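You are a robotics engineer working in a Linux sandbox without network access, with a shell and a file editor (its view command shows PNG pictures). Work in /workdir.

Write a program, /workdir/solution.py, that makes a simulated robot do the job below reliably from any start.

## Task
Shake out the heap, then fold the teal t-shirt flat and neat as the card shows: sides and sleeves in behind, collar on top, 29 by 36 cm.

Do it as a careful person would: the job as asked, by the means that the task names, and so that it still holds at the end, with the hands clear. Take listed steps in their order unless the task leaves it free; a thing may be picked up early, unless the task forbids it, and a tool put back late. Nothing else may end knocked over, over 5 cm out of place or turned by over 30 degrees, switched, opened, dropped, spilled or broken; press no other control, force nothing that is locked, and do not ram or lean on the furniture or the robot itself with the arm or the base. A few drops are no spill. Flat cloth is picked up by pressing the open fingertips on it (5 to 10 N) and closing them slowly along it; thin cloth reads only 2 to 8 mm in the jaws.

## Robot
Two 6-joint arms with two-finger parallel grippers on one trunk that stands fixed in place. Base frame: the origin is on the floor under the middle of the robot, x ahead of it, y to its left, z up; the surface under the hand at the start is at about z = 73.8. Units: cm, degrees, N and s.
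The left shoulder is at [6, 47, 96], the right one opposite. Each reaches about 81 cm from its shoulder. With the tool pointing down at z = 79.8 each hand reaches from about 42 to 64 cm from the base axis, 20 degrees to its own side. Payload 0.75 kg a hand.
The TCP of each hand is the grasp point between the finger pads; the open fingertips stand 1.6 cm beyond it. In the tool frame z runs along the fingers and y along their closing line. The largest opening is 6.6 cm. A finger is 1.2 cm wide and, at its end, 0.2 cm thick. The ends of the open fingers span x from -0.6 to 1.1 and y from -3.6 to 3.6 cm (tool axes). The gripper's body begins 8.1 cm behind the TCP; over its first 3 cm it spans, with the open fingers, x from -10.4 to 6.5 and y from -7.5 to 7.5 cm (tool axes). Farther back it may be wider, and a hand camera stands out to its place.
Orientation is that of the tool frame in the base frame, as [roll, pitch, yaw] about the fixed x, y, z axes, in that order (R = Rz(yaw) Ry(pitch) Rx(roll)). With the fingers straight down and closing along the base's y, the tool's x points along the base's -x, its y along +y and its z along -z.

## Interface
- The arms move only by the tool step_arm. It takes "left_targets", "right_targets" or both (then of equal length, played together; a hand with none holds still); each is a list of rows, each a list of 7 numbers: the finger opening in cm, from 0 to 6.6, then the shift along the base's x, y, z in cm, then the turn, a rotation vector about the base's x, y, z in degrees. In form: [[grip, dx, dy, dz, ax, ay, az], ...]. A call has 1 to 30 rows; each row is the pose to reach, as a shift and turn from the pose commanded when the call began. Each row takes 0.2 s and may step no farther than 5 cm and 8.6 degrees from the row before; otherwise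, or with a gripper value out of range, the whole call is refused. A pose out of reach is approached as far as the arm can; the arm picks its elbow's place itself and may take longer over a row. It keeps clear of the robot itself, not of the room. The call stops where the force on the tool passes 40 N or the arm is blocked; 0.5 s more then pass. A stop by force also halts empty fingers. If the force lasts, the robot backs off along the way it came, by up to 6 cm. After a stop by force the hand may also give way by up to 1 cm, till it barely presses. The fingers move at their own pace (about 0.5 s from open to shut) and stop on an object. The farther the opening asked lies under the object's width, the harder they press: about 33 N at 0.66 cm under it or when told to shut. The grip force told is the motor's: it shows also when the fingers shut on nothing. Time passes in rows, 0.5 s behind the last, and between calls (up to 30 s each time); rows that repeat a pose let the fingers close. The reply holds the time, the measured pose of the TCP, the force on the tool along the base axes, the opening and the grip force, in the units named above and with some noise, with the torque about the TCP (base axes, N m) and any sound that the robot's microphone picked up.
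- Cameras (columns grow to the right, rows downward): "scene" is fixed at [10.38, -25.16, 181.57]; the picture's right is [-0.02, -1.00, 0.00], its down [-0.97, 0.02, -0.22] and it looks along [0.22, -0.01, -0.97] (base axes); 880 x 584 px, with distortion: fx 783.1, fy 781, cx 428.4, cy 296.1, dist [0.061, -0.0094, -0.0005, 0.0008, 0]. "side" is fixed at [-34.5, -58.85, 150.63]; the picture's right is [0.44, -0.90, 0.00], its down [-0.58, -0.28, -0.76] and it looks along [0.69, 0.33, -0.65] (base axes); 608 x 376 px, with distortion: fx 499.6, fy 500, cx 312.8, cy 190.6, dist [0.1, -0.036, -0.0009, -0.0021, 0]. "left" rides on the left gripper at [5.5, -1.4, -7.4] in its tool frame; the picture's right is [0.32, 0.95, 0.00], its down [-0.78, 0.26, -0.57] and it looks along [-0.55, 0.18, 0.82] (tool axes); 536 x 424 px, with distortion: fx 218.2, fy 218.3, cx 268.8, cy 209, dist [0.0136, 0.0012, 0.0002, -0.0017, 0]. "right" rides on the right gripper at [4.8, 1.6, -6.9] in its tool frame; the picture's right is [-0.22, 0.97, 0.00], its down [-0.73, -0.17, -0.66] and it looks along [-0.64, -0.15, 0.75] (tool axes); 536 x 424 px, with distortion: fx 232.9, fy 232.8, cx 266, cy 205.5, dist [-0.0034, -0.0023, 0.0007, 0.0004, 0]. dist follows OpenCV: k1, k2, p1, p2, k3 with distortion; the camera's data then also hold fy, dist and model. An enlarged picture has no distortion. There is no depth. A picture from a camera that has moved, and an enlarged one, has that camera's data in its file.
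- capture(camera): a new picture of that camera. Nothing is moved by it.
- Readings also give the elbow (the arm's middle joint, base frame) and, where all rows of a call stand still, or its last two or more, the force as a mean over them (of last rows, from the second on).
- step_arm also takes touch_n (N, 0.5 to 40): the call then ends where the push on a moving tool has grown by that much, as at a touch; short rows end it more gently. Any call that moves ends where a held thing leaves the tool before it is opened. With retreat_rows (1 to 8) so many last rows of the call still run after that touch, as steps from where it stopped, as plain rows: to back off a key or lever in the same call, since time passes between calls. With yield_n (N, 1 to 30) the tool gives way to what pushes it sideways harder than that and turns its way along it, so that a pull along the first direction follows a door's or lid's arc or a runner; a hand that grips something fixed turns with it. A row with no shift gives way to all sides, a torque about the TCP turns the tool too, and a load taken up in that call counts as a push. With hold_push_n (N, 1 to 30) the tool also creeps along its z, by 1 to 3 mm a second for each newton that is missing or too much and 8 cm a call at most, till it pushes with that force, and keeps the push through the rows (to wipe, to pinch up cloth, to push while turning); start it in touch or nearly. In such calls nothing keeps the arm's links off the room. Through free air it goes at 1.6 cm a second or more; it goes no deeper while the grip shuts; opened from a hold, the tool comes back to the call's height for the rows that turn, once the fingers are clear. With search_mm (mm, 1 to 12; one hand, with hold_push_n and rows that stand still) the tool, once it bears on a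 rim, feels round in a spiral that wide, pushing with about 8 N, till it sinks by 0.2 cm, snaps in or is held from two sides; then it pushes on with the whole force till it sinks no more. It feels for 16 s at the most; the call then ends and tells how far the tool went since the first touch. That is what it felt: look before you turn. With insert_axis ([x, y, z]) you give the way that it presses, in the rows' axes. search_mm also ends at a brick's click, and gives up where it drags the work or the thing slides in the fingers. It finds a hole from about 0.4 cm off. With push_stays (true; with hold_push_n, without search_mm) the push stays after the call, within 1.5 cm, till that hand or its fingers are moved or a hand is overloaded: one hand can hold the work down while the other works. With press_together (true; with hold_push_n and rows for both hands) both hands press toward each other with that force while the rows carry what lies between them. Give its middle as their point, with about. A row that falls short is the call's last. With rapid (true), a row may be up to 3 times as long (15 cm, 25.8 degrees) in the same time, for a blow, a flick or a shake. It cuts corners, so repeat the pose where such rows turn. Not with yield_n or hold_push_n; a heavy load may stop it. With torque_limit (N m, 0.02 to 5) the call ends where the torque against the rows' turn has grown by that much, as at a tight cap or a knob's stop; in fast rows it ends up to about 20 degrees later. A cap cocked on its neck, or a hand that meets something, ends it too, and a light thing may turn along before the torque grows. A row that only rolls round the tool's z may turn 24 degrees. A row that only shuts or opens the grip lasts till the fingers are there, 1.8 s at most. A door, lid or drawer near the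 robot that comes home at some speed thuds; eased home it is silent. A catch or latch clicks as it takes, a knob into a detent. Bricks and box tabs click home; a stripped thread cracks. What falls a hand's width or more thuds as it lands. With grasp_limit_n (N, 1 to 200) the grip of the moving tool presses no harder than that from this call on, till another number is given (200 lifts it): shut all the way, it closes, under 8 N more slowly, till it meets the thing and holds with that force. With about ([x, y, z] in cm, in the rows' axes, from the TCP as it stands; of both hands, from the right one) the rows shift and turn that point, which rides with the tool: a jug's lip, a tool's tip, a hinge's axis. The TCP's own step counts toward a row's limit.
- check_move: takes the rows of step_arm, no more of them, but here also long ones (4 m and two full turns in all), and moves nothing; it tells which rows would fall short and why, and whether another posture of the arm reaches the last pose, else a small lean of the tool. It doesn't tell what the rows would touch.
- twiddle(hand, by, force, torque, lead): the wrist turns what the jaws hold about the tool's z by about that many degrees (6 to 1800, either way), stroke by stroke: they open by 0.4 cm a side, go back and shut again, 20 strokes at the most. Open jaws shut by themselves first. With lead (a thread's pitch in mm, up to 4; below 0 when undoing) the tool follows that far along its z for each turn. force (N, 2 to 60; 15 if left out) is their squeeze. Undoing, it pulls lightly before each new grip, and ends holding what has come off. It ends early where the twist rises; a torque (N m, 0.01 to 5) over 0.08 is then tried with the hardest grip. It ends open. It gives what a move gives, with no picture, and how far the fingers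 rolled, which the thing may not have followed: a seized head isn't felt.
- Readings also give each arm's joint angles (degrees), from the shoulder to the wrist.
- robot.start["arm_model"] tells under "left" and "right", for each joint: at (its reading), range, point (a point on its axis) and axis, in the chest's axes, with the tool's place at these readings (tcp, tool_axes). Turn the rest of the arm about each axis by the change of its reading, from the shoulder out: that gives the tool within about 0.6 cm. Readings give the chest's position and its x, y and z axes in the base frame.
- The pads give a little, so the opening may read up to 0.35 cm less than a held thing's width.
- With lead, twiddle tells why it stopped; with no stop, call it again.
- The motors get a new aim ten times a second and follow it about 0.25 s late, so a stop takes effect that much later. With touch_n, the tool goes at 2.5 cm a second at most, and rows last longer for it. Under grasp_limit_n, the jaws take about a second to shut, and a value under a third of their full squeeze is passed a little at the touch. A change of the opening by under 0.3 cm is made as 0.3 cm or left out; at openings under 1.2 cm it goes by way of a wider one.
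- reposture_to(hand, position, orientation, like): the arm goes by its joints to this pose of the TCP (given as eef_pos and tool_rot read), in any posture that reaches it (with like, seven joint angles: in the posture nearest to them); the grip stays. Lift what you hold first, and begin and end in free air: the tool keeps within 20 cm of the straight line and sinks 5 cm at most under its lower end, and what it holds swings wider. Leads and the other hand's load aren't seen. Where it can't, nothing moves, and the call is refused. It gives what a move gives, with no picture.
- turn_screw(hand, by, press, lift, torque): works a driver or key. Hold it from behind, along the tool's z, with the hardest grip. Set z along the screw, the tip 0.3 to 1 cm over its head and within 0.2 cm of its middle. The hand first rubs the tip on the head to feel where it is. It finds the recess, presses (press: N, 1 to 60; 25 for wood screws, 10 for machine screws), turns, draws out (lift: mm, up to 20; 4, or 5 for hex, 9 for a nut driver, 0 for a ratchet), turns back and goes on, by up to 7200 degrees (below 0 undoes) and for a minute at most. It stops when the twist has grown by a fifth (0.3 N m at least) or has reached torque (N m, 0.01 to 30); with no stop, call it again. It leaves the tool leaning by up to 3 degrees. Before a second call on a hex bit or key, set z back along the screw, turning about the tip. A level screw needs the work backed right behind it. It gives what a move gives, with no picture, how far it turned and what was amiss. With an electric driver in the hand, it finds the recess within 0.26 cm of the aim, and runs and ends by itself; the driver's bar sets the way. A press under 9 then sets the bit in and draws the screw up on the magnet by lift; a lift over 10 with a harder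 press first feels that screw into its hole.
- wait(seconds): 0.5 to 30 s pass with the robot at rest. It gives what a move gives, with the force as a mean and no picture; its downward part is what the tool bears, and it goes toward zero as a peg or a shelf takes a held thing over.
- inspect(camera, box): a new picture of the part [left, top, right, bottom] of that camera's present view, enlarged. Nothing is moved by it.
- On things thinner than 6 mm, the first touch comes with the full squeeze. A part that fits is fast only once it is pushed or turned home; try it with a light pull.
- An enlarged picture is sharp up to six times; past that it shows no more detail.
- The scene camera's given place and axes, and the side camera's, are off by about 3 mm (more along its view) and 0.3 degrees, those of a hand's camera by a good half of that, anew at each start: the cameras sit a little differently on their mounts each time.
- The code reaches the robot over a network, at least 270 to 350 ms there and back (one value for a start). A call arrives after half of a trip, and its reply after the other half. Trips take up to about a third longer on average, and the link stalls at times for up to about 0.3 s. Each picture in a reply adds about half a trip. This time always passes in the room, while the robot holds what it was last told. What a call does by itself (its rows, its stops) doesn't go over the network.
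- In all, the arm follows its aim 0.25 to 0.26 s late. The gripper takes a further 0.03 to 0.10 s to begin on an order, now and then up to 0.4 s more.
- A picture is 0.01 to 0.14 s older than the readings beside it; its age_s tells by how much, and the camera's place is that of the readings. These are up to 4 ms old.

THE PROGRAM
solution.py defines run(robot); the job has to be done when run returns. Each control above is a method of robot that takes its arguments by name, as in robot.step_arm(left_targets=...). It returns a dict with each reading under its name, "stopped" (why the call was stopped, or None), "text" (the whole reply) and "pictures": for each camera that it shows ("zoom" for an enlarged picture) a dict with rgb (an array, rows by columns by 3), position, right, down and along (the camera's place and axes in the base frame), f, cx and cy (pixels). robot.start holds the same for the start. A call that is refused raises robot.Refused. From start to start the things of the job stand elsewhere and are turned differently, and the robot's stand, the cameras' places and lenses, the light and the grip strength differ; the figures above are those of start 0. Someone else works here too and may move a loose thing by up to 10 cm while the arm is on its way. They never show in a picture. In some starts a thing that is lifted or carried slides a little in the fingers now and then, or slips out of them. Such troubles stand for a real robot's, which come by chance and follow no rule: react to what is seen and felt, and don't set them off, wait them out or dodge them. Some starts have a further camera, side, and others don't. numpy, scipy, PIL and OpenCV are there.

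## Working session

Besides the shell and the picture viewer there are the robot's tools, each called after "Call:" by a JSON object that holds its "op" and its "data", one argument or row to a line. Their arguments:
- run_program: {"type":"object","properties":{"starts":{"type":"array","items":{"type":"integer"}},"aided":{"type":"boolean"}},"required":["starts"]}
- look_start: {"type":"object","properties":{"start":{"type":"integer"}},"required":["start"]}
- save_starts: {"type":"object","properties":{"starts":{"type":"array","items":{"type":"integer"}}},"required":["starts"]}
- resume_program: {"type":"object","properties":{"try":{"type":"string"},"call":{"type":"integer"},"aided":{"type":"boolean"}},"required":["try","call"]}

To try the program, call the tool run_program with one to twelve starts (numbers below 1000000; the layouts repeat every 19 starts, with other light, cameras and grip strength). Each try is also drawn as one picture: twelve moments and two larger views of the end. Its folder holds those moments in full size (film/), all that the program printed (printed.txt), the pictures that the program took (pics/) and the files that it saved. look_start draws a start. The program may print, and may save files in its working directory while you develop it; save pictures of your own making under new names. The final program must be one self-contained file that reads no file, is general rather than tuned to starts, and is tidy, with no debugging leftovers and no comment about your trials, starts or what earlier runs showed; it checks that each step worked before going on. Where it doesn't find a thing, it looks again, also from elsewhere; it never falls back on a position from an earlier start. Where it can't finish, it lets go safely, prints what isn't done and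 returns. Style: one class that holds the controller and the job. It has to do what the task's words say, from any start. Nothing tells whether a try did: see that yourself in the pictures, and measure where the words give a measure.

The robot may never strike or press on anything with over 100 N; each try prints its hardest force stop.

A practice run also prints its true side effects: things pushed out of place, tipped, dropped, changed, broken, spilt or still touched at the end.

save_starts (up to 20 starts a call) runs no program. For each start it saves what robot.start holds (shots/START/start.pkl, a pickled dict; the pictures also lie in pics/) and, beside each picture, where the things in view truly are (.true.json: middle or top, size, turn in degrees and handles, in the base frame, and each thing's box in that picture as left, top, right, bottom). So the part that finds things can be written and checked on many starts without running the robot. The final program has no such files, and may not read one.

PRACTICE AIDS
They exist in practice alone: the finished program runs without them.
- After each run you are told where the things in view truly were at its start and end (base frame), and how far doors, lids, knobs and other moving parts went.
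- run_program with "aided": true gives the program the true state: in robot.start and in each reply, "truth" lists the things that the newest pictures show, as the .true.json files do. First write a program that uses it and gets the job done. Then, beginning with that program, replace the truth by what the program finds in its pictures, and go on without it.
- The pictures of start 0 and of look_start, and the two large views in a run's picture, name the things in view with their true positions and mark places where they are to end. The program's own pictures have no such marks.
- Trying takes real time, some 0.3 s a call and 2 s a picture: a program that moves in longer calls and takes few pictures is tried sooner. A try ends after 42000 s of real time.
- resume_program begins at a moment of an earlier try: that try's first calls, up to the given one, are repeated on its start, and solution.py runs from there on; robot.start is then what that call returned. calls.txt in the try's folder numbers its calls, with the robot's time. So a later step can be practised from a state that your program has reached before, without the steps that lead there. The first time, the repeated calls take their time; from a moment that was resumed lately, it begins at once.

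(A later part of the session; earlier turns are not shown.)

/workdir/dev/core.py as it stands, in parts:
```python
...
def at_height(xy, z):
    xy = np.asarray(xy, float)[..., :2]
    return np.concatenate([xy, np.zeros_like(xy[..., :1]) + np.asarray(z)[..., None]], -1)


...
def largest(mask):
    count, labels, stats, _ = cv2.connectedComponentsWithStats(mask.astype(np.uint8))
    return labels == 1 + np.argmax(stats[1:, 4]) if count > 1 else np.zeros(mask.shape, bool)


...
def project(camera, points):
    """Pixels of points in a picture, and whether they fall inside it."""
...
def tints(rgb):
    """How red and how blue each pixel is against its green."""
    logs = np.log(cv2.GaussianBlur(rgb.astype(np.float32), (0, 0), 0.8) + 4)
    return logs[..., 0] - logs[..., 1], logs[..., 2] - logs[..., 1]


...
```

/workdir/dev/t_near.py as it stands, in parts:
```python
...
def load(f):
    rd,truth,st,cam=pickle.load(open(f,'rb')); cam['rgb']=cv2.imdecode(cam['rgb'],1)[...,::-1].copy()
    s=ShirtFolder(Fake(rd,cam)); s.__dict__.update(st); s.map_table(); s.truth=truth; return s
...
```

```bash
cd /workdir; cat src/c_vision.py
```

```text
    # ---------------------------------------------------------------- seeing

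    def picture(self, name, box=None):
        """A new picture, or an enlarged part of it, with how much like the shirt each of its pixels is."""
        reply = self.call("inspect", camera=name, box=box) if box else self.call("capture", camera=name)
        camera = dict(reply["pictures"]["zoom" if box else name], name=name)
        for key in ("position", "right", "down", "along"):
            camera[key] = np.asarray(camera[key], float)
        red, blue = tints(camera["rgb"])
        if name not in self.grey:
            pixels, inside = project(camera, self.above(GRID[120:320:4, 200:360:4], 0))
            self.grey[name] = [float(np.percentile(sample(tint, pixels[inside]), 60)) for tint in (red, blue)]
        camera["red"], camera["blue"] = red - self.grey[name][0], blue - self.grey[name][1]
        threshold = np.interp(camera["rgb"][..., 1], [170, 230], [0.24, 0.13])
        camera["teal"] = np.clip(-1.9 - 2.4 * camera["red"] / threshold, 0, 1) * (abs(camera["blue"]) < 0.25) * (red < -0.05)
        return camera

    def view(self, camera, points, skew=None):
        """Pixels of points in a picture, and whether it shows them unhidden by the robot."""
        name = camera["name"]
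        if name in HANDS:
            tcp, turn = self.measured_pose(name)
            skew = self.camera_skew[name] if skew is None else skew
            points = tcp + (points - tcp) @ Rotation.from_rotvec(skew, degrees=True).as_matrix()
        pixels, seen = project(camera, points)
        rays = points - camera["position"]
        rays /= norm(rays)[..., None]
        if name in HANDS:
            eye, rays = turn.inv().apply(camera["position"] - tcp), rays @ turn.as_matrix()
            gap = self.reading[name + "_gripper_width"] / 2
            for plane, end in ((2.2, -2.5), (1.2, 2.1), (-0.9, 2.1), (-2.2, -2.5)):
                hit = eye + rays * (plane - eye[0]) / np.minimum(rays[..., :1], -1e-3)
                aside, ahead = abs(hit[..., 1]) - gap, hit[..., 2]
                seen &= ~((ahead < end) & (aside > -0.4) & (aside < 2 - 0.6 * ahead)) & (ahead > -7)
        else:
            for hand in HANDS:
                tcp, turn = self.measured_pose(hand)
                elbow, wrist = np.array(self.reading[hand + "_elbow"]), tcp - HAND_LENGTH * turn.apply(UP)
                links = [(self.shoulder[hand], elbow, 7), (elbow, wrist, 5.5), (wrist, tcp, 5),
                         (tcp + turn.apply([-5, 0, -10]), tcp + turn.apply([1, 0, -10]), 8.5)]
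                for start, end, radius in links:
                    for ball in np.linspace(start, end, 2 + int(norm(end - start) / 6)) - camera["position"]:
                        seen &= ball @ ball - (rays @ ball) ** 2 > radius ** 2
        return pixels, seen

    def align(self, camera, shirt, known):
        """Finds by how much a hand's camera is turned, from the outline that the scene camera knows."""
        near = known & (cv2.dilate(shirt.astype(np.uint8), disc(10)) > 0) & (self.on_table > 1)
        points, wanted = self.above(GRID[::4, ::4][near[::4, ::4]], 0.8), shirt[::4, ::4][near[::4, ::4]]
        skew = self.camera_skew[camera["name"]]
        for blur in (12, 4, 1.5):
            teal = cv2.GaussianBlur(camera["teal"], (0, 0), blur)
            seen = self.view(camera, points, skew)[1]

            def misfit(trial):
                return np.append(sample(teal, self.view(camera, points[seen], trial)[0]) - wanted[seen], 0.3 * trial)

            skew = optimize.least_squares(lambda trial: misfit(trial - 100), skew + 100, diff_step=1e-3, max_nfev=12).x - 100
        self.camera_skew[camera["name"]] = skew

    def survey(self, names=("scene", *HANDS), height=0.6):
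        """Maps the shirt with the scene camera, and with the hands' cameras where that one sees nothing."""
        points = self.above(GRID, height)
        shirt, known, pale = np.zeros((3, *MAP_SHAPE), bool)
        self.colours, steepest = np.zeros((*MAP_SHAPE, 3), np.uint8), np.zeros(MAP_SHAPE)
        for name in names:
            camera = self.picture(name)
            if name in HANDS and shirt.sum() > 600 * MAP_SCALE ** 2:
                self.align(camera, shirt, steepest > 1)
            pixels, seen = self.view(camera, points, None if "scene" in names else np.zeros(3))
            rays = camera["position"] - points
            steep = seen * (rays[..., 2] / norm(rays) + (name == "scene")) * (GRID[..., 0] > PLATE_FRONT + 3)
            better = steep > np.maximum(steepest, 0.45)
            shirt[better] = sample(camera["teal"], pixels[better]) > 0.5
            self.colours[better] = cv2.remap(camera["rgb"], pixels.astype(np.float32), None, cv2.INTER_LINEAR)[better]
            green = self.colours[shirt & better, 1]
            pale[better] = self.colours[better, 0] > (1.1 * np.median(green) if len(green) else 255)
            steepest[better], known = steep[better], known | better
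        whole = cv2.morphologyEx((shirt & (self.off_card > -1)).astype(np.uint8), cv2.MORPH_CLOSE, disc(1.0))
        hidden = ~known & (cv2.dilate(whole, disc(6)) > 0)
        self.shirt, self.known = largest(ndimage.binary_fill_holes(largest(whole) | hidden) & known), known
        self.lettering = self.shirt & pale

    def look_closely(self, hand, xy):
        """Maps the shirt round xy with an empty hand's own camera."""
        azimuth = self.azimuth(hand, xy)
        self.move({hand: (self.raised(hand, 12), None, OPEN), "step": 4},
                  {hand: (self.above(xy - 13 * along(azimuth), 15), azimuth)}, {"rows": 2})
        self.survey([hand])

    def offset_seen(self, hand, xy):
        """How far off its mapped place the outline round xy lies, as the hand above it sees it."""
        camera = self.picture(hand)
        near = xy + np.mgrid[-8:8.1:0.4, -8:8.1:0.4].reshape(2, -1).T
        pixels, seen = self.view(camera, self.above(near, 0.5), np.zeros(3))
        seen &= (lookup(self.known, near) > 0.9) & (lookup(self.on_table, near) > 0)
        weights = np.exp(-norm(near[seen] - xy) ** 2 / 32)
        shifts = np.mgrid[-4:4.1:0.2, -4:4.1:0.2].reshape(2, -1).T
        misfit = abs(lookup(self.shirt, near[seen] - shifts[:, None]) - sample(camera["teal"], pixels[seen])) @ weights
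        self.offsets.append(shifts[np.argmin(misfit + 2.5 * norm(shifts) ** 2)])
        return self.offsets[-1]

    def corner(self, cost, scale=3):
        """The place on the outline that is the sharpest, at that scale, for its cost."""
        bare = self.known & ~self.shirt
        rim = self.shirt & ndimage.binary_dilation(bare)
        if not rim.any():
            raise Setback("the shirt's outline was not found")
        filled = 1 - cv2.GaussianBlur(bare.astype(np.float32), (0, 0), scale * MAP_SCALE)[rim]
        return GRID[rim][np.argmin(filled + cost(GRID[rim]))]

    def inside(self, tip, depth=2.8):
        """Where to pinch the shirt at a place on its outline."""
        return tip + depth * unit(GRID[self.shirt & (norm(GRID - tip) < 5)].mean(0) - tip)

    def rim_spot(self, hand, xy, depth=2.8):
        """Where a hand can pinch the corner near xy."""
        tip = self.corner(lambda places: 0.04 * norm(places - xy) + shortfall(lookup(self.access[hand], places), 0, 0.05))
        return self.inside(tip, depth)

    def find_tip(self, hand):
        """The shirt's nearest point that is seen."""
        points = GRID[self.shirt & (self.access[hand] > 0)]
        return points[np.argmin(points[:, 0])] if len(points) else None

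    def is_hem(self, left, right):
        """Whether the shirt lies as a flat oblong behind these two corners. Its edge may sag between them."""
        width = norm(left - right)
        local = np.mgrid[-9:14, -30:31].reshape(2, -1).T
        ahead, within = local[:, 0], width / 2 - abs(local[:, 1])
        places = (left + right) / 2 + local @ frame(heading(left - right) - 90)
        inner = places[np.minimum(ahead, within) > 2.5]
        outer = places[(np.minimum(ahead + 0.15 * within, within) < -2.5) & (ahead < 10)]
        return (-9.5 < width - HEM_WIDTH < 2.5 and lookup(self.shirt, outer).mean() < 0.04
                and lookup(self.shirt, inner).mean() > max(lookup(self.known, inner).mean() - 0.015, 0.85))

    def shows_print(self):
        return self.lettering.sum() > 25 * MAP_SCALE ** 2

    def find_print(self, way):
        """The middle of the print's top edge and the direction from collar to hem, which is roughly way."""
        points = GRID[self.lettering & largest(cv2.dilate(self.lettering.astype(np.uint8), disc(1.0)))]
        if len(points) < 30 * MAP_SCALE ** 2:
            return None

        def crispness(trial):
            profile = np.histogram((points - points.mean(0)) @ along(trial), np.arange(-12, 12, 0.02))[0]
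            return np.sum(ndimage.gaussian_filter1d(profile.astype(float), 12, order=1) ** 2)

        way = max(way + np.arange(-30, 30, 0.5), key=crispness)
        down, across = frame(way) @ points.T
        top = np.percentile(down, 3)
        ends = np.percentile(across[down < top + 4], [1, 99])
        return [top, ends.mean()] @ frame(way), way

    def find_collar(self, origin, way):
        """The middle of the collar and whether it lies smooth, from the two dark arcs that border its band above the print."""
        light = cv2.GaussianBlur(np.log(self.colours[..., 1] + np.float32(4)), (0, 0), 0.8)
        trials = np.mgrid[-10.8:-8.7:0.2, -8:8.1:1, -12:13:4, 0.78:1.01:0.07].reshape(4, -1, 1, 1)
        arcs = (np.array([[-2.6], [-1.8], [-0.9], [0], [0.8]]) + COLLAR_DEPTH) * np.exp(1j * np.radians(np.arange(-66, 67, 3)))
        arcs = (arcs.real - COLLAR_DEPTH + 1j * trials[3] * arcs.imag) * np.exp(1j * np.radians(trials[2]))
        arcs = (arcs + trials[0]) * np.exp(1j * np.radians(way + trials[1]))
        places = origin + np.stack([arcs.real, arcs.imag], -1)
        darkness = np.clip(np.diff(lookup(light, places), 2, axis=1)[:, ::2], -0.1, 0.1)
        best = darkness.mean((1, 2)).argmax()
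        return places[best, 1, [0, -1]].mean(0), np.sort(darkness[best].mean(0).reshape(5, -1).mean(1))[:2].mean() > 0.016

    def reach_of_cloth(self, start, way):
        """How far the shirt goes on from start in the direction way."""
        steps = np.arange(0, 60, 0.1)
        return float(steps[np.argmax(lookup(self.shirt, start + steps[:, None] * along(way)) < 0.5)])

    def relief(self):
        """Places on the folded shirt and how far each stands up over its usual level, from its weave as two cameras see it."""
        def enlarged(name):
            camera = self.picture(name)
            pixels = self.view(camera, self.above(GRID[self.shirt], 2))[0]
            box = np.clip([pixels.min(0) - 12, pixels.max(0) + 12], 0, camera["rgb"].shape[1::-1])
            camera = self.picture(name, [int(limit) for limit in box.flat])
            return camera | {"cloth": ndimage.binary_fill_holes(camera["teal"] > 0.5).astype(np.uint8)}

        centre = GRID[self.shirt].mean(0)
        grid = centre + np.moveaxis(np.mgrid[-21:21:0.1, -23:23:0.1], 0, -1)
        fixed, facing, levels = enlarged("scene"), self.azimuth("left", centre), np.arange(-0.5, 7, 0.1)
        cloth = ndimage.binary_erosion((lookup(self.shirt, grid) > 0.5) & project(fixed, self.above(grid, 6))[1], iterations=6)
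        for back, height, tilt in ((26, 44, 17), (16, 40, 8), (22, 34, 18)):
            self.move({"left": (self.above(centre - back * along(facing), height), attitude(facing, tilt))}, {"rows": 2})
            camera = turned_to_match(enlarged("left"), fixed, self.above(grid, 2.5), cloth)
            likeness = np.array([cv2.GaussianBlur(weave(fixed, points) * weave(camera, points), (0, 0), 6)
                                 for points in (self.above(grid, level) for level in levels)])
            heights = levels[likeness.argmax(0)]
            sure = cloth & (likeness.max(0) > 0.3) & (ndimage.morphological_gradient(heights, 3) < 0.35)
            labels = ndimage.label(sure)[0]
            sure &= np.bincount(labels.flat)[labels] > 700
            if sure.sum() > 0.6 * cloth.sum():
                return grid[sure], heights[sure] - np.median(heights[sure])
        return None

    def find_edge(self, cameras, start, ways):
        """Finds an edge that passes near start, as (x, y, way), with the bluish table top to its right."""
        offsets, lengths = np.arange(-18, 18, 0.5), np.arange(3, 60, 1.0)
        right = along(ways - 90)[:, None, None]
        line = start + offsets[:, None, None] * right + lengths[:, None] * along(ways)[:, None, None]
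        for camera in cameras:
            cool = cv2.GaussianBlur(camera["blue"] - camera["red"] / 2, (0, 0), 1)
            cloth = cv2.dilate(camera["teal"], np.ones((7, 7)))
            (inner, seen), (outer, also) = (self.view(camera, self.above(line + aside * right, 0)) for aside in (1, -1))
            seen &= also & (sample(cloth, inner) + sample(cloth, outer) < 0.2) & (sample(cool, inner) > -0.06)
            score = (np.clip(sample(cool, inner) - sample(cool, outer), -0.05, 0.05) * seen).sum(2) / 0.05
            score = ndimage.uniform_filter1d(score, 3, axis=1)
            if score.max() > 8:
                turn, shift = np.unravel_index(score.argmax(), score.shape)
                return np.append(start + offsets[shift] * along(ways[turn] - 90), ways[turn])
        raise Setback("an edge of the table was not found")

    def find_card(self, cameras):
        """Finds the card as (far end of its foot, heading of its foot), in scene pictures with the arm in several places."""
        cream = np.max([card_likeness(camera) for camera in cameras], 0)
        back, rise = (a.ravel() for a in np.meshgrid(np.arange(-3.5, CARD_WIDTH, 2.0), np.arange(-0.17, 1, 0.08)))
        sign = np.where((back > 0) & (rise > 0), 1, -1)

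        def score(trials):
            foot, way = trials[:, None, :2], trials[:, None, 2]
            xy = foot - back[:, None] * along(way) + (rise * CARD_DEPTH)[:, None] * along(way - 90)
            pixels, seen = project(cameras[0], self.above(xy, rise * CARD_HEIGHT))
            return (sample(cream, pixels) * sign * seen).sum(1)

        best = np.array([48.0, -40.0, 45.0])
        for steps, reach in (((2.5, 2.5, 5), 9), ((0.6, 0.6, 1.2), 5)):
            trials = best + (np.indices([2 * reach + 1] * 3).reshape(3, -1).T - reach) * steps
            scores = score(trials)
            best = trials[scores.argmax()]
        if scores.max() < 15:
            raise Setback("the card was not found")
        return best

    def map_table(self):
        """Maps how far each place is inside the table's edge, off the card, and within each hand's access."""
        self.on_table = np.min([(GRID - edge[:2]) @ along(edge[2] - 90) for edge in self.edges], 0)
        foot, axes = self.card[:2], np.array([-along(self.card[2]), along(self.card[2] - 90)])
        outside = abs((GRID - foot) @ axes.T - [CARD_WIDTH / 2, 7]) - [CARD_WIDTH / 2, 7]
        self.off_card = norm(np.maximum(outside, 0)) + np.minimum(outside.max(-1), 0)

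        def off_board(xy, height):
            local, slope = at_height((xy - foot) @ axes.T, height), np.array([0, CARD_DEPTH, CARD_HEIGHT])
            nearest = np.clip(local @ slope / (slope @ slope), 0, 1)[..., None] * slope
            nearest[..., 0] = np.clip(local[..., 0], 0, CARD_WIDTH)
            return norm(local - nearest)

        self.access = {}
        for hand in HANDS:
            offset = GRID - self.shoulder[hand][:2]
            out = np.maximum(norm(offset), 1)
            tilt = np.radians(np.clip((out - 52) * 2.1, 0, 42))
            margins = [TABLE_REACH - out, out - 28, self.on_table - 2,
                       GRID[..., 0] - np.maximum(NEAREST, 6 + 0.37 * abs(offset[..., 1]))]
            for up_hand, up_arm, radius in ((0, 0, 4), (12, 0, 9), (21, 0, 5), (21, 7, 3)):
                xy = GRID - offset * ((up_hand * np.sin(tilt) + up_arm) / out)[..., None]
                margins.append(off_board(xy, up_hand * np.cos(tilt) + 0.45 * up_arm) - radius)
            self.access[hand] = np.min(margins, 0)

    def find_room(self):
        """Finds the table's edges and the card. Each time it is called, the hands look from another place."""
        shift = next(self.viewpoints)
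        place, turn, grip = self.lookout("left")
        self.move(self.withdraw()[0], {"left": (place - [abs(shift), shift, 0], turn, grip),
                                       "right": (self.above([12 + shift, -18], 40), 80.0), "step": 10})
        cameras = [self.picture("scene"), self.picture("left")]
        left = self.find_edge(cameras, np.array([PLATE_FRONT, 0]), np.arange(25, 66, 1.0))
        far = self.find_edge(cameras, left[:2] + TABLE_WIDTH * along(left[2]), left[2:] - 90)
        self.edges = left, far, left + [*TABLE_WIDTH * along(left[2] - 90), 180]
        self.move(self.withdraw()[1])
        self.card = self.find_card([cameras[0], self.picture("scene")])
        self.in_view = project(cameras[0], self.above(GRID, 2))[1]
        self.map_table()

    def best_place(self, usual, cost):
        """The place and direction near the usual (x, y, way) that suit a lay best. The cost is given a
        function that turns (ahead, left) offsets into places, for all candidates at once."""
        changes = np.mgrid[-12:13, -14:15, -20:21:2].reshape(3, -1).T
        centre, way = usual[:2] + changes[:, :2] * 1.0, usual[2] + changes[:, 2] * 1.0
        costs = cost(lambda ahead, left: centre + ahead * along(way) + left * along(way + 90))
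        best = np.argmin(costs + changes ** 2 @ [0.03, 0.03, 0.01])
        return centre[best], way[best]
```

```bash
cd /workdir; cat src/d_unfold.py src/e_fold.py
```

```text
    # ---------------------------------------------------------------- shaking out

    def find_shirt(self, height=0.6):
        for _ in range(3):
            self.survey(height=height)
            if self.shirt.sum() > 100 * MAP_SCALE ** 2:
                return
        raise Setback("the shirt was not found")

    def take_heap(self):
        """Takes the shirt by its thickest part, and tells with which hand.
        If it has slipped from one hand, the other keeps it."""
        if not any(self.grip.values()) and self.holds("left") != self.holds("right"):
            return max(HANDS, key=self.holds)
        self.put_down()
        self.find_shirt()
        depth = ndimage.distance_transform_edt(self.shirt) / MAP_SCALE
        worth = {hand: np.minimum(depth, 2 * self.access[hand]) for hand in HANDS}
        hand = max(HANDS, key=lambda hand: worth[hand].max() - SIDE[hand])
        xy = GRID[np.unravel_index(worth[hand].argmax(), MAP_SHAPE)]
        self.seat({hand: self.fingertips_at(hand, xy, self.azimuth(hand, xy))}, {hand: 5.0}, 5.0)
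        self.shut({hand: -0.3 * UP}, 6)
        self.check_hold([hand])
        return hand

    def dangle(self, hand):
        """Shakes the shirt from one hand, high up, and tells how far down it hangs."""
        other = OTHER[hand]
        free = GRID[(self.on_table > 6.5) & (self.access[other] > 4) & (GRID[..., 0] > 34)
                    & (norm(GRID - self.shoulder[other][:2]) < TABLE_REACH - 8.5)]
        xy = free[norm(free - self.shoulder[hand][:2]).argmin()]
        top = self.above(xy, 86)
        while not len(self.tilts(hand, top)):
            top = top - UP
        facing, toward = self.azimuth(hand, xy), self.azimuth(other, xy)
        watch = self.above(self.shoulder[other][:2] + 27 * along(toward), 38), attitude(toward, 55), OPEN
        self.move({hand: (self.raised(hand, 14),), "step": 5})
        self.check_hold([hand])
        self.move({other: (self.aim[other] + UP, None, OPEN), "rows": 2},
                  {other: (at_height(self.aim[other], self.table + 45),)}, {other: watch, "step": 10},
                  {hand: (self.above(xy, 45), facing)}, {hand: (top,), "step": 10},
                  *[{hand: (top - dip * UP,), "step": 13} for dip in (12, 0, 12, 0)], {"rows": 3})
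        self.check_hold([hand])
        camera = self.picture(other)
        aside, drop = np.meshgrid(np.arange(-20, 20, 0.5), np.arange(20, 100, 0.5))
        pixels, seen = project(camera, at_height(xy + aside[..., None] * along(toward + 90), top[2] - drop))
        cloth = largest(seen & (sample(camera["teal"], pixels) > 0.5))
        if not cloth.any():
            raise Setback("no shirt hangs from the hand")
        return float(drop[cloth].max())

    def take_lowest(self, hand, length):
        """Trails the dangling shirt's lowest tip onto the table and pinches it with the other hand."""
        other, start = OTHER[hand], self.aim[hand][:2]
        height = min(length + 3, self.aim[hand][2] - self.table)
        self.move({hand: (self.above(start, height),)},
                  {hand: (self.above(start + [29, 0], max(min(length, height) - 28, 10)),),
                   other: self.lookout(other), "step": 6})
        self.check_hold([hand])
        self.survey(["scene"])
        tip = self.find_tip(other)
        if tip is None or not self.known[norm(GRID - tip) < 3].all():
            self.look_closely(other, start + [3, 3 * SIDE[other]])
            tip = self.find_tip(other)
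        if tip is None or norm(tip - self.aim[hand][:2]) < 16:
            raise Setback("the shirt's tip was not found")
        self.pinch({other: (self.inside(tip), 0.0)})

    def hold_far_ends(self, hand):
        """Passes the shirt from hand to hand by its lowest tip, till the hands hold two far ends of it.
        Tells a span at which it is not yet taut."""
        for _ in range(4):
            length = self.dangle(hand)
            self.take_lowest(hand, length)
            hand = OTHER[hand]
            if length > SHIRT_LENGTH + 2:
                break
        return 0.84 * (min(length, 78) - 2)

    def hang_out(self, span, height):
        """Lifts the shirt between both hands, draws it taut from that span on and shakes it. Tells the taut span."""
        self.note_hold()
        self.move({hand: (self.raised(hand, 18),) for hand in HANDS} | {"step": 4.5})
        self.check_hold()
        centre = np.array([54.0, -4.0])
        self.move(self.pair(centre, 0, min(0.93 * span, 52), height - 8), self.pair(centre, 0, span, height, step=4))
        while span < 78 and self.tension() < 3.5:
            self.check_hold()
            span *= 1.085
            self.move(self.pair(centre, 0, span, height, step=4))
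        self.move(*[self.pair(centre, 0, span, height + rise, step=11) for rise in (4, -6, 4, -6, 2)])
        self.check_hold()
        return span

    def spread(self, span, length):
        """Lays the shirt down from two held points, flat at its lower end, and maps it. The left hand lets go
        only if its camera is needed. Tells the direction of the lay, the taut span and where the held points are."""
        def cost(place):
            return (sum(shortfall(lookup(self.access[hand], place(0, SIDE[hand] * 23)), 3) for hand in HANDS)
                    + sum(shortfall(lookup(self.off_card, place(ahead, -25)), 5, 0.6) for ahead in (8, 16, 24)))

        edge, way = self.best_place((35, -6, 0), cost)
        span = self.hang_out(span, length + 6)
        ends = {}
        for hand, share in (("left", 0.5), ("right", -0.44)):
            free = GRID[self.access[hand] > 5]
            ends[hand] = free[norm(free - edge - [37, share * span] @ frame(way)).argmin()]
        self.move(*self.drape(edge - 6 * along(way), way, span, length, length - 33),
                  *({hand: (self.above(ends[hand] + ahead * along(way), height),) for hand in HANDS} | {"step": 3}
                    for ahead, height in ((2, 9), (0, 2.8))))
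        self.check_hold()
        self.survey(["scene"])
        if lookup(self.known, edge + np.mgrid[-4:18, -20:28].reshape(2, -1).T @ frame(way)).mean() < 0.98:
            self.let_go(1.0, ["left"])
            self.survey(["scene", "left"])
        return way, span, ends

    def free_tip(self, way, ends, beside=None):
        """The sharpest tip that lies clear of the held points; beside names a hand that it has to be near."""
        def cost(places):
            ahead = places @ along(way) - min(end @ along(way) for end in ends.values())
            away = norm(places - ends[beside]) if beside else 0
            return 0.003 * ahead + shortfall(-ahead, 9, 0.02) + shortfall(-away, -35, 0.02)

        return self.corner(cost, 5)

    def free_sleeve(self, hand, span, ends):
        """For a hand that holds the collar: trails the shirt down to its last bit, which drags a sleeve out from under it."""
        if not self.holds("left"):
            self.take({"left": self.rim_spot("left", ends["left"], 1.5)})
        way, _, ends = self.spread(0.92 * span, COLLAR_HANG)
        return self.free_tip(way, ends, hand)

    def hold_hem(self, span, length=SLEEVES_TO_HEM):
        """Spreads the held shirt and moves one hand to a free tip, again and again, till it hangs from both sleeves.
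        Then takes both corners of the hem."""
        kept = None
        for _ in range(8):
            way, span, ends = self.spread(span, length)
            low = min(end @ along(way) for end in ends.values()) - 9
            left, right = (self.corner(lambda places: 0.025 * places @ along(way + aside)
                                       + shortfall(-places @ along(way), -low, 0.02)) for aside in (-40, 40))
            if self.is_hem(left, right) and (left + right) / 2 @ along(way) < low:
                self.let_go(1.0)
                return self.take({"left": self.inside(left), "right": self.inside(right)})
            tip = self.free_tip(way, ends)
            hand, other = sorted(HANDS, key=lambda hand: norm(ends[hand] - tip))
            tangled = tip @ along(way) > low + 4.5
            # While one hand keeps the collar, the hem's two corners would take turns for ever as the tip beside the other.
            if other == kept and -2 < span - SHIRT_LENGTH < 11:
                hand, tip, tangled = other, self.free_sleeve(other, span, ends), True
            spots, length = {hand: self.rim_spot(hand, tip)}, SLEEVES_TO_HEM
            if not tangled and not self.holds(other):
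                spots[other] = self.rim_spot(other, ends[other], 1.5)
            self.let_go(1.0, HANDS if tangled else [hand])
            self.take(spots)
            span, kept = (self.hold_far_ends(hand), None) if tangled else (0.8 * SLEEVE_SPAN, other)
        raise Setback("the hem's corners did not come free")

    def change_hands(self):
        """Turns the shirt round: puts the held points down where both hands reach them, and takes each with the other hand."""
        centre, way, span = self.note_hold()
        self.move({hand: (self.raised(hand, 18),) for hand in HANDS} | {"step": 4.5},
                  *(self.pair(np.array(xy), way, span, height, step=step) for *xy, way, span, height, step in (
                      (52, -6, 10, 42, 60, 8), (45, -19, 65, 40, 62, 8), (44, -22, 78, 38, 42, 8), (43, -22, 82, 36, 21, 6),
                      (42, -6, 90, 29, 7, 4), (41.5, -1, 92, 26, 2.8, 2))))
        self.check_hold()
        spots = {OTHER[hand]: self.aim[hand][:2] for hand in HANDS}
        self.let_go(0.5)
        self.find_shirt()
        self.take({hand: self.rim_spot(hand, xy + [0, 2], 1.2) for hand, xy in spots.items()})

    def find_fold_line(self, way):
        """If the shirt lies open and front up: where each hand takes it for the fold across, as (xy, facing)."""
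        found = self.find_print(way)
        if not found or abs(found[1] - way) > 12:
            return None
        origin, way = found
        middle = origin + (PRINT_TO_CREASE + np.mean(self.offsets, 0) @ along(way)) * along(way)
        sides = {hand: self.reach_of_cloth(middle, way + 90 * SIDE[hand]) for hand in HANDS}
        if not -4.5 < sum(sides.values()) - HEM_WIDTH < 8 or abs(sides["left"] - sides["right"]) > 6:
            return None
        spots = {}
        for hand, side in SIDE.items():
            # A shoulder that lies far from the print shows that this side was dragged less than the middle.
            lag = 0.22 * np.clip(self.reach_of_cloth(origin + 17 * side * along(way + 90), way + 180) - 13, -4, 4)
            spots[hand] = middle + [-0.5 * side - lag, side * (min(sides[hand], 25) - 1.5)] @ frame(way), way - 90 * side
        return spots

    def lay_open(self):
        """Lays the shirt down from its hem till it lies open, front up and collar near. Tells where to take it next."""
        def cost(place):
            return (sum(shortfall(lookup(self.access[hand], place(35, SIDE[hand] * 22)), 3.5, 2)
                        + shortfall(lookup(self.access[hand], place(47, SIDE[hand] * 23)), -3, 0.5) for hand in HANDS)
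                    + shortfall(lookup(self.on_table, place(26, 24)), 3)
                    + shortfall(lookup(self.on_table, place(4, 16)), 0, 0.3)
                    + sum(shortfall(lookup(self.off_card, place(*spot)), 3) for spot in ((8, -23), (16, -30), (24, -30)))
                    + sum(shortfall(place(-2, aside)[..., 0], 23, 3) for aside in (-10, 10)))

        collar, way = self.best_place((26, -10, 8), cost)
        chest = collar + np.mgrid[18:28, -6:7].reshape(2, -1).T @ frame(way)
        for _ in range(4):
            span = self.hang_out(HEM_WIDTH - 7.5, SHIRT_LENGTH + 3)
            if span > HEM_WIDTH + 10:
                self.hold_hem(0.9 * span)
                continue
            self.move(*self.drape(collar - 3.5 * along(way), way, span, SHIRT_LENGTH, 27.5),
                      *self.sweep(collar, way, (49, 22, span, 4)))
            self.check_hold()
            self.survey(["scene"])
            if self.shows_print() or lookup(self.known, chest).mean() < 0.9:
                self.move(*self.sweep(collar, way, (50, 13, span - 2, 4)))
                self.let_go()
                self.find_shirt()
                spots, front_up = self.find_fold_line(way), self.shows_print()
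                if spots:
                    return spots
                tips = {hand: self.corner(lambda places: 0.03 * places @ along(way - 55 * SIDE[hand])) for hand in HANDS}
                self.take({hand: self.rim_spot(hand, tips[hand]) for hand in HANDS})
                self.hold_hem(self.note_hold()[2], SLEEVES_TO_HEM + 4)
                if front_up:
                    continue
            else:
                self.move(self.pair(collar + 22 * along(way), way, span, 58))
            self.change_hands()
        raise Setback("the shirt did not come to lie open")
    # ---------------------------------------------------------------- folding

    def look_at_front(self, way, height=0.6):
        """The middles of the collar and of the print's top edge, the direction from one to the other,
        and whether the collar is smooth."""
        self.find_shirt(height)
        found = self.find_print(way)
        if not found:
            raise Setback("the print is not on top")
        collar, smooth = self.find_collar(*found)
        return collar, found[0], heading(found[0] - collar), smooth

    def fold_across(self, spots):
        """Takes the open shirt by its sides and lays it down with the hem's half behind.
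        Tells the direction from collar to crease."""
        self.pinch(spots, 4.6)
        centre, way, rest = self.note_hold()
        rest = max(rest, HEM_WIDTH - 6.5)
        span = rest + 4
        self.move(*self.sweep(centre, way, (-2, 14, rest + 1, 4), (-8, 46, span, 6),
                              *[(-8, height, span, 10) for height in (40, 49, 40, 47)]))
        self.check_hold()

        def cost(place):
            shoulder = place(-32.5, WIDTH / 2)
            return (sum(shortfall(lookup(self.access[hand], place(0, SIDE[hand] * 22)), 1, 2) for hand in HANDS)
                    + shortfall(lookup(self.on_table, shoulder), 6, 2) + shortfall(shoulder[..., 0], 29, 2)
                    + shortfall(-norm(shoulder - self.shoulder["right"][:2]), -60)
                    + sum(shortfall(lookup(self.off_card, place(*spot)), 3, 1.5) for spot in (
                        (-41, -8), (-41, -16), (-41, -24), (-33, -18), (-33, -26), (-24, -30), (-16, -30))))

        crease, way = self.best_place((62, 0, 24), cost)
        self.move(*self.drape(crease - 45 * along(way), way, span, LENGTH + 1.5, 4.5),
                  *self.sweep(crease, way, (-2, 3.5, span - 1, 2), (0, 2.6, rest + 0.5, 1.5)))
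        self.check_hold()
        self.let_go()
        return way

    def scoop(self, way):
        """Takes all layers along the line of the left fold: at the shoulder, where they lie open, and at the crease."""
        _, origin, way, _ = self.look_at_front(way)
        middle, ahead = origin + HELD_LINE * along(way + 90), along(way)
        to_shoulder, to_crease = (self.reach_of_cloth(middle, way + turn) for turn in (180, 0))
        if not 31 < to_shoulder + to_crease < 37:
            raise Setback("the fold across is not where it should be")
        # The hem ends short of the shoulder: the outer finger slides in till the inner one can come down on both.
        deeper = np.clip(to_shoulder - min(PRINT_TO_HEM - 2 * to_crease, PRINT_TO_SHOULDER) - 3.0, 0, 3.6)
        start, outer_tip = self.above(middle - (to_shoulder + 0.9) * ahead, 0), [0, -OPEN / 2 - 0.2, FINGERTIP]
        for roll in range(0, 40, 3):
            leaning, upright = (Rotation.from_rotvec(at_height(roll * ahead, 0), degrees=True) * attitude(way, 4 + lean, -90)
                                for lean in (min(9 * deeper, 18), 0))
            if self.reaches("right", start + at_height([6, 2] @ frame(way), 2), upright.apply(UP)):
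                break
        self.seat({"left": self.fingertips_at("left", middle + (to_crease - 1.7) * ahead, way - 90),
                   "right": (start - leaning.apply(outer_tip), leaning)}, {"left": 4.5, "right": OPEN})
        goal = self.aim["right"] + self.turn["right"].apply(outer_tip) + at_height(deeper * ahead, 0)
        self.move(*({"right": (goal - turn.apply(outer_tip), turn), "step": 0.7} for turn in (leaning, upright)),
                  {"rows": 2}, hold_push_n=5)
        self.adopt_pose(["right"])
        # The left hand's shift evens out the two halves between the hands.
        self.shut({"left": self.turn["left"].apply([0, 0.35 * deeper - BALANCE, 0]) - 0.4 * UP,
                   "right": at_height(3.1 * ahead, -0.7)}, 8, hold_push_n=4)

    def lay_sides(self, edge, way, span, fronts):
        """Trails the far side onto the table, then turns the front back over it; the held side slips in under it.
        Fronts says how much cloth is to lie on top ahead of each hand."""
        def leg(aheads, heights, step, flare):
            across = np.sqrt(span ** 2 - np.ptp(aheads) ** 2 - np.ptp(heights) ** 2) + 0.3
            return {hand: self.pair(edge + ahead * along(way), way, across, height, flare)[hand]
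                    for hand, (ahead, height) in zip(HANDS, np.broadcast(aheads, heights))} | {"step": step}

        ends = 49.4 - 2 * fronts
        edge = edge + [max(NEAREST + 0.5 - (edge + [ends[0], span / 2] @ frame(way))[0], 0), 0]
        self.move(*self.sweep(edge, way, *[(-9, height, span, 7) for height in (55, 51, 57)], flare=FLARE), {"rows": 2},
                  *self.sweep(edge, way, (-9, 51, span, 4), (3, 45.5, span, 4), (16, 37, span, 4), flare=FLARE),
                  leg(50 - fronts, fronts + 3, 3, FLARE))
        self.move(leg(52.5 - 1.5 * fronts, 14, 3.5, FLARE / 2), leg(ends, 3, 2.5, 0))
        self.check_hold()

    def excess_ahead(self):
        """By how much the front is too wide ahead of each hand, as far as it is seen.
        What the near edge misses is shared between the width and the collar's place."""
        self.survey(["scene"], 1.5)
        way, steps = heading(self.aim["left"] - self.aim["right"]), np.arange(7, 22, 0.1)
        found = self.find_print(way)
        if not found:
            return np.zeros(2)
        lines = [down * along(way) + steps[:, None] * along(way + turn) for down, turn in ((8, -90), (-10, -90), (0, 90))]
        bare = lookup(self.known & ~self.shirt, found[0] + lines) > 0.5
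        excess = (steps[bare.argmax(1)] - HALF_WIDTH) * bare.any(1)
        return (excess[:2] + 0.3 * excess[2]) * bare.any(1)[:2]

    def fold_sides(self):
        """Folds both sides in behind, again if the width comes out wrong. Tells the direction from collar to crease."""
        centre, way, rest = self.note_hold()
        span = rest + 3.5
        self.move(*self.sweep(centre, way, (0, 12, rest + 1, 3), (0, 35, span, 6), flare=FLARE))
        self.check_hold()

        def cost(place):
            return (sum(shortfall(lookup(self.access[hand], place(ahead, SIDE[hand] * 14)), margin)
                        for hand in HANDS for ahead, margin in ((0, 5), (25, 0)))
                    + shortfall(lookup(self.off_card, place(10, -22)), 6) + shortfall(lookup(self.on_table, place(-9, 18)), 1.5)
                    - sum(2 * lookup(self.in_view, place(ahead, 15)) for ahead in range(18, 27)))

        edge, way = self.best_place((35, -9, -4), cost)
        fronts = FRONTS
        for allowed in (1.1, 1.5, np.inf):
            self.lay_sides(edge, way, span, fronts)
            excess = self.excess_ahead()
            if max(abs(excess)) < allowed:
                break
            fronts = np.clip(fronts - 0.85 * excess, FRONTS - 3, FRONTS + 3)
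            fronts = np.clip(fronts, fronts.mean() - 3, fronts.mean() + 3)
            self.move(*self.sweep(edge, way, (8, 25, span, 6)))
        self.let_go(6.0, rise=1.0)
        return way + 90

    def pat(self, places, heights):
        """Presses the highest of these places down with the fingertips."""
        poses = {hand: [] for hand in HANDS}
        for _ in range(5):
            if heights.max() > 0.5 * STANDS_UP:
                xy = places[heights.argmax()]
                hand = max(HANDS, key=lambda hand: lookup(self.access[hand], xy))
                poses[hand].append(self.fingertips_at(hand, xy, self.azimuth(hand, xy)))
                heights = heights * (norm(places - xy) > 2.8)
        for hand in HANDS:
            legs = [{hand: (place + 22 * UP, self.facing(hand, place, turn), 3.5)} for place, turn in poses[hand][:1]]
            for place, turn in poses[hand]:
                legs += [{hand: (place + 9 * UP, turn), "step": 4}, {hand: (place + 0.2 * UP, turn), "step": 1.7}, {"rows": 3},
                         {hand: (place + 10 * UP, turn), "step": 3}, {"rows": 2}]
            self.move(*legs, *self.withdraw([hand]))

    def flatten(self):
        """Pats the folded shirt till it is flat, and tells how far any part still stands up."""
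        for allowed in (0.65, 0.8, 0.9, np.inf):
            self.find_shirt(1.3)
            relief = self.relief()
            standing_up = relief and np.percentile(relief[1], 99.7)
            if not relief or standing_up < allowed * STANDS_UP:
                break
            self.pat(*relief)
        self.move({"left": self.lookout("left")})
        return standing_up

    def measure(self, collar, way):
        """How far the folded shirt's four sides lie from the collar, each in the main and at its farthest."""
        points = GRID[self.shirt] - collar
        way = min(way + np.arange(-12, 12, 0.5), key=lambda trial: np.ptp(points @ frame(trial).T, axis=0).prod())
        sides = []
        for turn in (0, 180, 90, -90):
            outward, aside = frame(way + turn) @ points.T
            strips = np.round(aside - aside.min()).astype(int)
            sides.append(np.percentile(ndimage.maximum(outward, strips, np.unique(strips)), [75, 100]))
        return sides

    def faults(self, way, standing_up):
        """What is amiss with the folded shirt, by the measures on the card."""
        collar, _, way, smooth = self.look_at_front(way, 1.3)
        crease, top, left, right = self.measure(collar, way)
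        top[0] = min(top[0] + COLLAR_TIPS, top[1])
        width = max(left + right, key=lambda size: abs(size - WIDTH))
        length = max(crease + top, key=lambda size: abs(size - LENGTH))
        off_middle, sticking_out = abs(left - right)[0] / 2, np.diff([crease, top, left, right]).max()
        if standing_up is None:
            print("The shirt's flatness could not be measured.")
        checks = ((abs(width - WIDTH) > TOLERANCE - 0.1, f"it is {width:.1f} cm wide"),
                  (abs(length - LENGTH) > TOLERANCE - 0.1, f"it is {length:.1f} cm long"),
                  (off_middle > TOLERANCE - 0.1, f"its collar is {off_middle:.1f} cm off the middle"),
                  (not smooth, "its collar is crumpled"),
                  (sticking_out > STICKS_OUT, f"a part sticks out by {sticking_out:.1f} cm"),
                  ((standing_up or 0) > STANDS_UP, "a part stands up"))
        return [fault for amiss, fault in checks if amiss]
```

```bash
cd /workdir; ls runs/069_start100 runs/069_start100/film; for s in 100 101 102 103 104; do echo == $s; cat runs/069_start$s/printed.txt; done; cat dev/seq.py; cat src/devwrap.py
```

```text
runs/069_start100:
calls.txt
film
film.png
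pics
printed.txt
solution.py

runs/069_start100/film:
00_0s.png
01_25s.png
02_65s.png
03_96s.png
04_150s.png
05_200s.png
06_257s.png
07_344s.png
08_431s.png
09_471s.png
10_507s.png
11_517s.png
== 100
The shirt is folded as the card shows.
== 101
Beginning anew, as the shirt is folded, but its collar is 3.5 cm off the middle and its collar is crumpled.
Beginning anew, as the shirt is folded, but it is 38.5 cm long.
Beginning anew, as the shirt is not folded: the shirt's corners lie out of reach.
Not done: the shirt is not folded: the hem's corners did not come free.
== 102
The shirt is folded as the card shows.
== 103
Beginning anew, as the shirt is folded, but its collar is 2.7 cm off the middle and its collar is crumpled.
The shirt is folded as the card shows.
== 104
The shirt is folded as the card shows.
"""seq.py RUN FIRST LAST [cols scale]: the scene pictures of a final run, seen from above"""
import sys,glob,json; sys.path.insert(0,'/workdir/dev')
from core import *
P='/workdir/runs/%s/'%sys.argv[1]; T={int(l.split()[0]):l.split() for l in open(P+'calls.txt')}; C=int(sys.argv[4]); k=1/float(sys.argv[5]); ims=[]
for f in sorted(glob.glob(P+'pics/*_scene.png'),key=lambda f:int(f.split('/')[-1].split('_')[0])):
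    n=int(f.split('/')[-1].split('_')[0])
    if not int(sys.argv[2])<=n<=int(sys.argv[3]): continue
    cam={a:np.array(v) if isinstance(v,list) else v for a,v in json.load(open(f[:-3]+'json')).items()}; cam['rgb']=cv2.imread(f)
    g=np.moveaxis(np.mgrid[90:20:-k,45:-50:-k],0,-1); v=cv2.remap(cam['rgb'],project(cam,at_height(g,75))[0].astype(np.float32),None,cv2.INTER_LINEAR)
    for c,t in(((0,0,0),3),((0,255,255),1)): cv2.putText(v,'%d %ss'%(n,T[n][1][:-2]),(3,v.shape[0]-5),0,.5,c,t)
    ims.append(v)
while len(ims)%C: ims.append(ims[0]*0)
cv2.imwrite('/workdir/view/a.png',np.vstack([np.hstack(ims[i:i+C]) for i in range(0,len(ims),C)])); print(len(ims))


import time as _time, pickle as _pickle


_LOG = open("log.txt", "w", buffering=1)
_print = print


def print(*a):
    _print(*a, file=_LOG)
    if not str(a[0]).startswith(("#", ">", "<", "STATE", "  ")):
        _print(*a)


def to_px(xy):
    return tuple(int(round(v)) for v in ((MAP_CORNER - np.asarray(xy)[:2]) * MAP_SCALE)[::-1])


class Dev(ShirtFolder):
    KEEP = ("table", "touches", "offsets", "grey", "camera_skew", "edges", "card", "twist")

    def __init__(s, robot):
        s.n, s.t0, s.truth, s.robot, s.im = 0, _time.time(), None, robot, None
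        s.note(robot.start)
        if "left_eef_pos" not in robot.start:
            robot.start.update(robot.wait(seconds=0.5)); s.n += 1
        super().__init__(robot)

    def restore(s, st):
        s.n += st.pop("n")
        s.__dict__.update(st); s.card = np.array(s.card); s.edges = np.array(s.edges); s.camera_skew = {h: np.array(v) for h, v in s.camera_skew.items()}
        s.map_table(); s.in_view = np.ones(MAP_SHAPE)
        for h in HANDS:
            w = s.reading[h + "_gripper_width"]; s.grip[h] = 0 if w < 1.3 else min(OPEN, w)

    def state(s):
        plain = lambda v: {k: plain(x) for k, x in v.items()} if isinstance(v, dict) else None if v is None else np.round(v, 3).tolist()
        print("STATE", {"n": s.n, **{k: plain(getattr(s, k)) for k in s.KEEP}})

    def note(s, r):
        for t in r.get("truth") or []:
            if "shirt" in t["name"]:
                s.truth = t

    def call(s, name, **k):
        t = _time.time()
        assert t - s.t0 < 8300, "out of real time"
        r = super().call(name, **k)
        s.n += 1
        s.note(r)
        msg = "#%d %s %.0f/%.0f" % (s.n, k.get("camera", name), _time.time() - t, _time.time() - s.t0)
        if "left_eef_pos" in r:
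            msg += " t=%.1f" % r["clock"]
            for h in HANDS:
                if h + "_targets" in k:
                    f = lambda v: " ".join("%.1f" % x for x in v)
                    msg += " | %s [%s] e[%s] F[%s] w%.2f g%.0f" % (h[0], f(r[h + "_eef_pos"]), f(r[h + "_eef_pos"] - s.aim[h] - k[h + "_targets"][-1][1:4]), f(r[h + "_force"]), r[h + "_gripper_width"], r[h + "_grip_force"])
        if name in ("capture", "inspect"):
            key = k["camera"] if name == "capture" else "zoom"
            _pickle.dump(({k: v for k, v in s.reading.items() if k not in ("pictures", "text")}, s.truth, {k: getattr(s, k) for k in s.KEEP},
                          {**r["pictures"][key], "rgb": cv2.imencode(".jpg", r["pictures"][key]["rgb"][..., ::-1], [1, 96, cv2.IMWRITE_JPEG_SAMPLING_FACTOR, cv2.IMWRITE_JPEG_SAMPLING_FACTOR_444])[1]}),
                         open("cap_%03d_%s.pkl" % (s.n, key), "wb"))
        extra = [l for l in r["text"].split("\n") if not l.startswith(("left_", "right_", "chest", "clock", "taken", "stops so far", "left joints", "right joints"))]
        print(msg, *(["!!"] + extra if any(extra) else []))
        return r

    def survey(s, *a, **k):
        super().survey(*a, **k)
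        s.im = s.colours[..., ::-1].copy(); s.imname = "dbg_%03d.jpg" % s.n
        for m, c in ((s.shirt, (0, 255, 255)), (s.on_table > 0, (0, 0, 255)), (s.off_card < 0, (0, 0, 255))):
            cv2.drawContours(s.im, cv2.findContours(m.astype(np.uint8), cv2.RETR_LIST, cv2.CHAIN_APPROX_NONE)[0], -1, c, 1)
        if s.truth:
            print("   TRUTH", s.truth["own_corners"], "neck", s.truth["neck"], "open", s.truth["lies_open"], "top", s.truth["top_z"])
            for name, p in zip("HhSsN", s.truth["own_corners"] + [s.truth["neck"]]):
                cv2.circle(s.im, to_px(p), 2, (255, 0, 255), -1); cv2.putText(s.im, name, to_px(p), 0, 0.5, (255, 0, 255), 1)
        cv2.imwrite(s.imname, s.im)
        s.state()

    def mark(s, pts, colour=(0, 0, 255), closed=None):
        if s.im is None:
            return
        if closed is None:
            for p in pts:
                cv2.circle(s.im, to_px(p), 5, colour, 1)
        else:
            cv2.polylines(s.im, [np.array([to_px(p) for p in pts])], closed, colour, 1)
        cv2.imwrite(s.imname, s.im)

    def corner(s, *a):
        out = super().corner(*a); s.mark([out], (255, 255, 255)); print("< corner", out.round(1).tolist())
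        return out

    def seat(s, poses, *a, **k):
        s.mark([p + FINGERTIP * R.apply(UP) for p, R in poses.values()])
        return super().seat(poses, *a, **k)

    def shut(s, shifts, rows, **k):
        if k: print("  LEFT"); s.picture("left"); s.picture("right")
        super().shut(shifts, rows, **k)
        if k: s.picture("left"); s.picture("right"); print("  GRIP", BALANCE, [v.round(1).tolist() for v in shifts.values()], [s.reading[h + "_gripper_width"] for h in HANDS])

    def lay_sides(s, edge, way, span, plan):
        print("> lay_sides", plan.round(1))
        if plan is FRONTS:
            s.move(*s.sweep(edge, way, (-9, 55, span, 7), flare=FLARE), {"rows": 2})
            s.picture("left"); t = s.truth; L, R = (np.array(s.reading[h + "_eef_pos"]) for h in HANDS)
            loc = lambda p: [*np.round(frame(way) @ (np.array(p) - R)[:2], 1).tolist(), round(p[2] - R[2], 1)]
            if t: print("  X hang %.1f" % span, "L", *loc(L), "| hems", *loc(t["own_corners"][0]), ",", *loc(t["own_corners"][1]), "| sleeve", *loc(t["own_corners"][3]))
            s.picture("right")
        super().lay_sides(edge, way, span, plan)
        if "side" in s.robot.start["pictures"]:
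            print("  SNAP")
            pts = s.above(edge + np.array([[-8, 21], [-8, -21], [33, 21], [33, -21]]) @ frame(way), 2)
            for name in ("scene", "side"):
                cam = {k: np.asarray(v) if isinstance(v, list) else v for k, v in s.robot.start["pictures"][name].items()}
                px = project(cam, pts)[0]; H, W = cam["rgb"].shape[:2]
                with contextlib.suppress(s.robot.Refused):
                    s.call("inspect", camera=name, box=[int(v) for v in np.clip([*px.min(0), *px.max(0)], 0, [W, H, W, H])])


def _trace(name):
    def f(s, *a, **k):
        short = lambda v: np.round(v, 2).tolist() if isinstance(v, (np.ndarray, float)) and np.size(v) < 9 else [short(x) for x in v] if isinstance(v, (tuple, list)) else {k: short(x) for k, x in v.items()} if isinstance(v, dict) and len(v) < 9 else v if isinstance(v, (str, int, bool, np.bool_, type(None))) else "."
        if name not in QUIET:
            print(">", name, *short(a))
        out = getattr(ShirtFolder, name)(s, *a, **k)
        if out is not None:
            print("<", name, short(out))
        return out
    setattr(Dev, name, f)


QUIET = ("tension", "best_place", "offset_seen", "reach_of_cloth", "note_hold", "find_print", "is_hem", "find_tip")
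for _n in [n for n in vars(ShirtFolder) if n not in vars(Dev) and not n.startswith("_") and n not in "raised shows_print posture rows_needed measured_pose adopt_pose azimuth facing reaches tilts track move play above lookout withdraw pair fingertips_at shut holds check_hold span picture view align find_edge find_card map_table find_shirt let_go sweep drape look_at_front lay_sides_ rim_spot inside take reach_of_cloth".split()]:
    _trace(_n)


def run(robot):
    s = Dev(robot)
    if RESUME:
        s.restore(RESUME)
    try:
        exec(SCRIPT, {**globals(), "s": s})
    except Exception as e:
        import traceback
        print("  ", traceback.format_exc())
        print("EXC", repr(e)[:200], [f.name for f in traceback.extract_tb(e.__traceback__) if f.name != "f"][2:])
```

```bash
cd /workdir; cat > dev/ends.py <<'E'
"""ends.py RUN...: the last scene picture of final runs, seen from above, with the smallest box"""
import sys,glob,json; sys.path.insert(0,'/workdir/dev')
from core import *
ims=[]
for r in sys.argv[1:]:
    P='/workdir/runs/%s/'%r
    fs=sorted(glob.glob(P+'pics/*_scene.png'),key=lambda f:int(f.split('/')[-1].split('_')[0])); f=fs[-1]
    cam={a:np.array(v) if isinstance(v,list) else v for a,v in json.load(open(f[:-3]+'json')).items()}; cam['rgb']=cv2.imread(f)
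    k=0.1
    g=np.moveaxis(np.mgrid[76:24:-k,19:-33:-k],0,-1); v=cv2.remap(cam['rgb'],project(cam,at_height(g,75))[0].astype(np.float32),None,cv2.INTER_CUBIC)
    red,blue=tints(v[...,::-1]); m=ndimage.binary_fill_holes(largest((red-np.percentile(red,80)<-0.26)))
    rect=cv2.minAreaRect(np.argwhere(m)[:,::-1].astype(np.float32))
    cv2.polylines(v,[cv2.boxPoints(rect).astype(int)],True,(0,255,255),1)
    for c,t in(((0,0,0),3),((0,255,255),1)): cv2.putText(v,'%s %.1f x %.1f'%(r,*sorted(np.array(rect[1])*k)),(3,v.shape[0]-5),0,.6,c,t)
    ims.append(v)
C=min(len(ims),3 if len(ims)!=4 else 2)
while len(ims)%C: ims.append(ims[0]*0)
cv2.imwrite('/workdir/view/a.png',np.vstack([np.hstack(ims[i:i+C]) for i in range(0,len(ims),C)]))
E
python3 dev/ends.py 069_start100 069_start102 069_start103 069_start104
```

```text
(no output)
```

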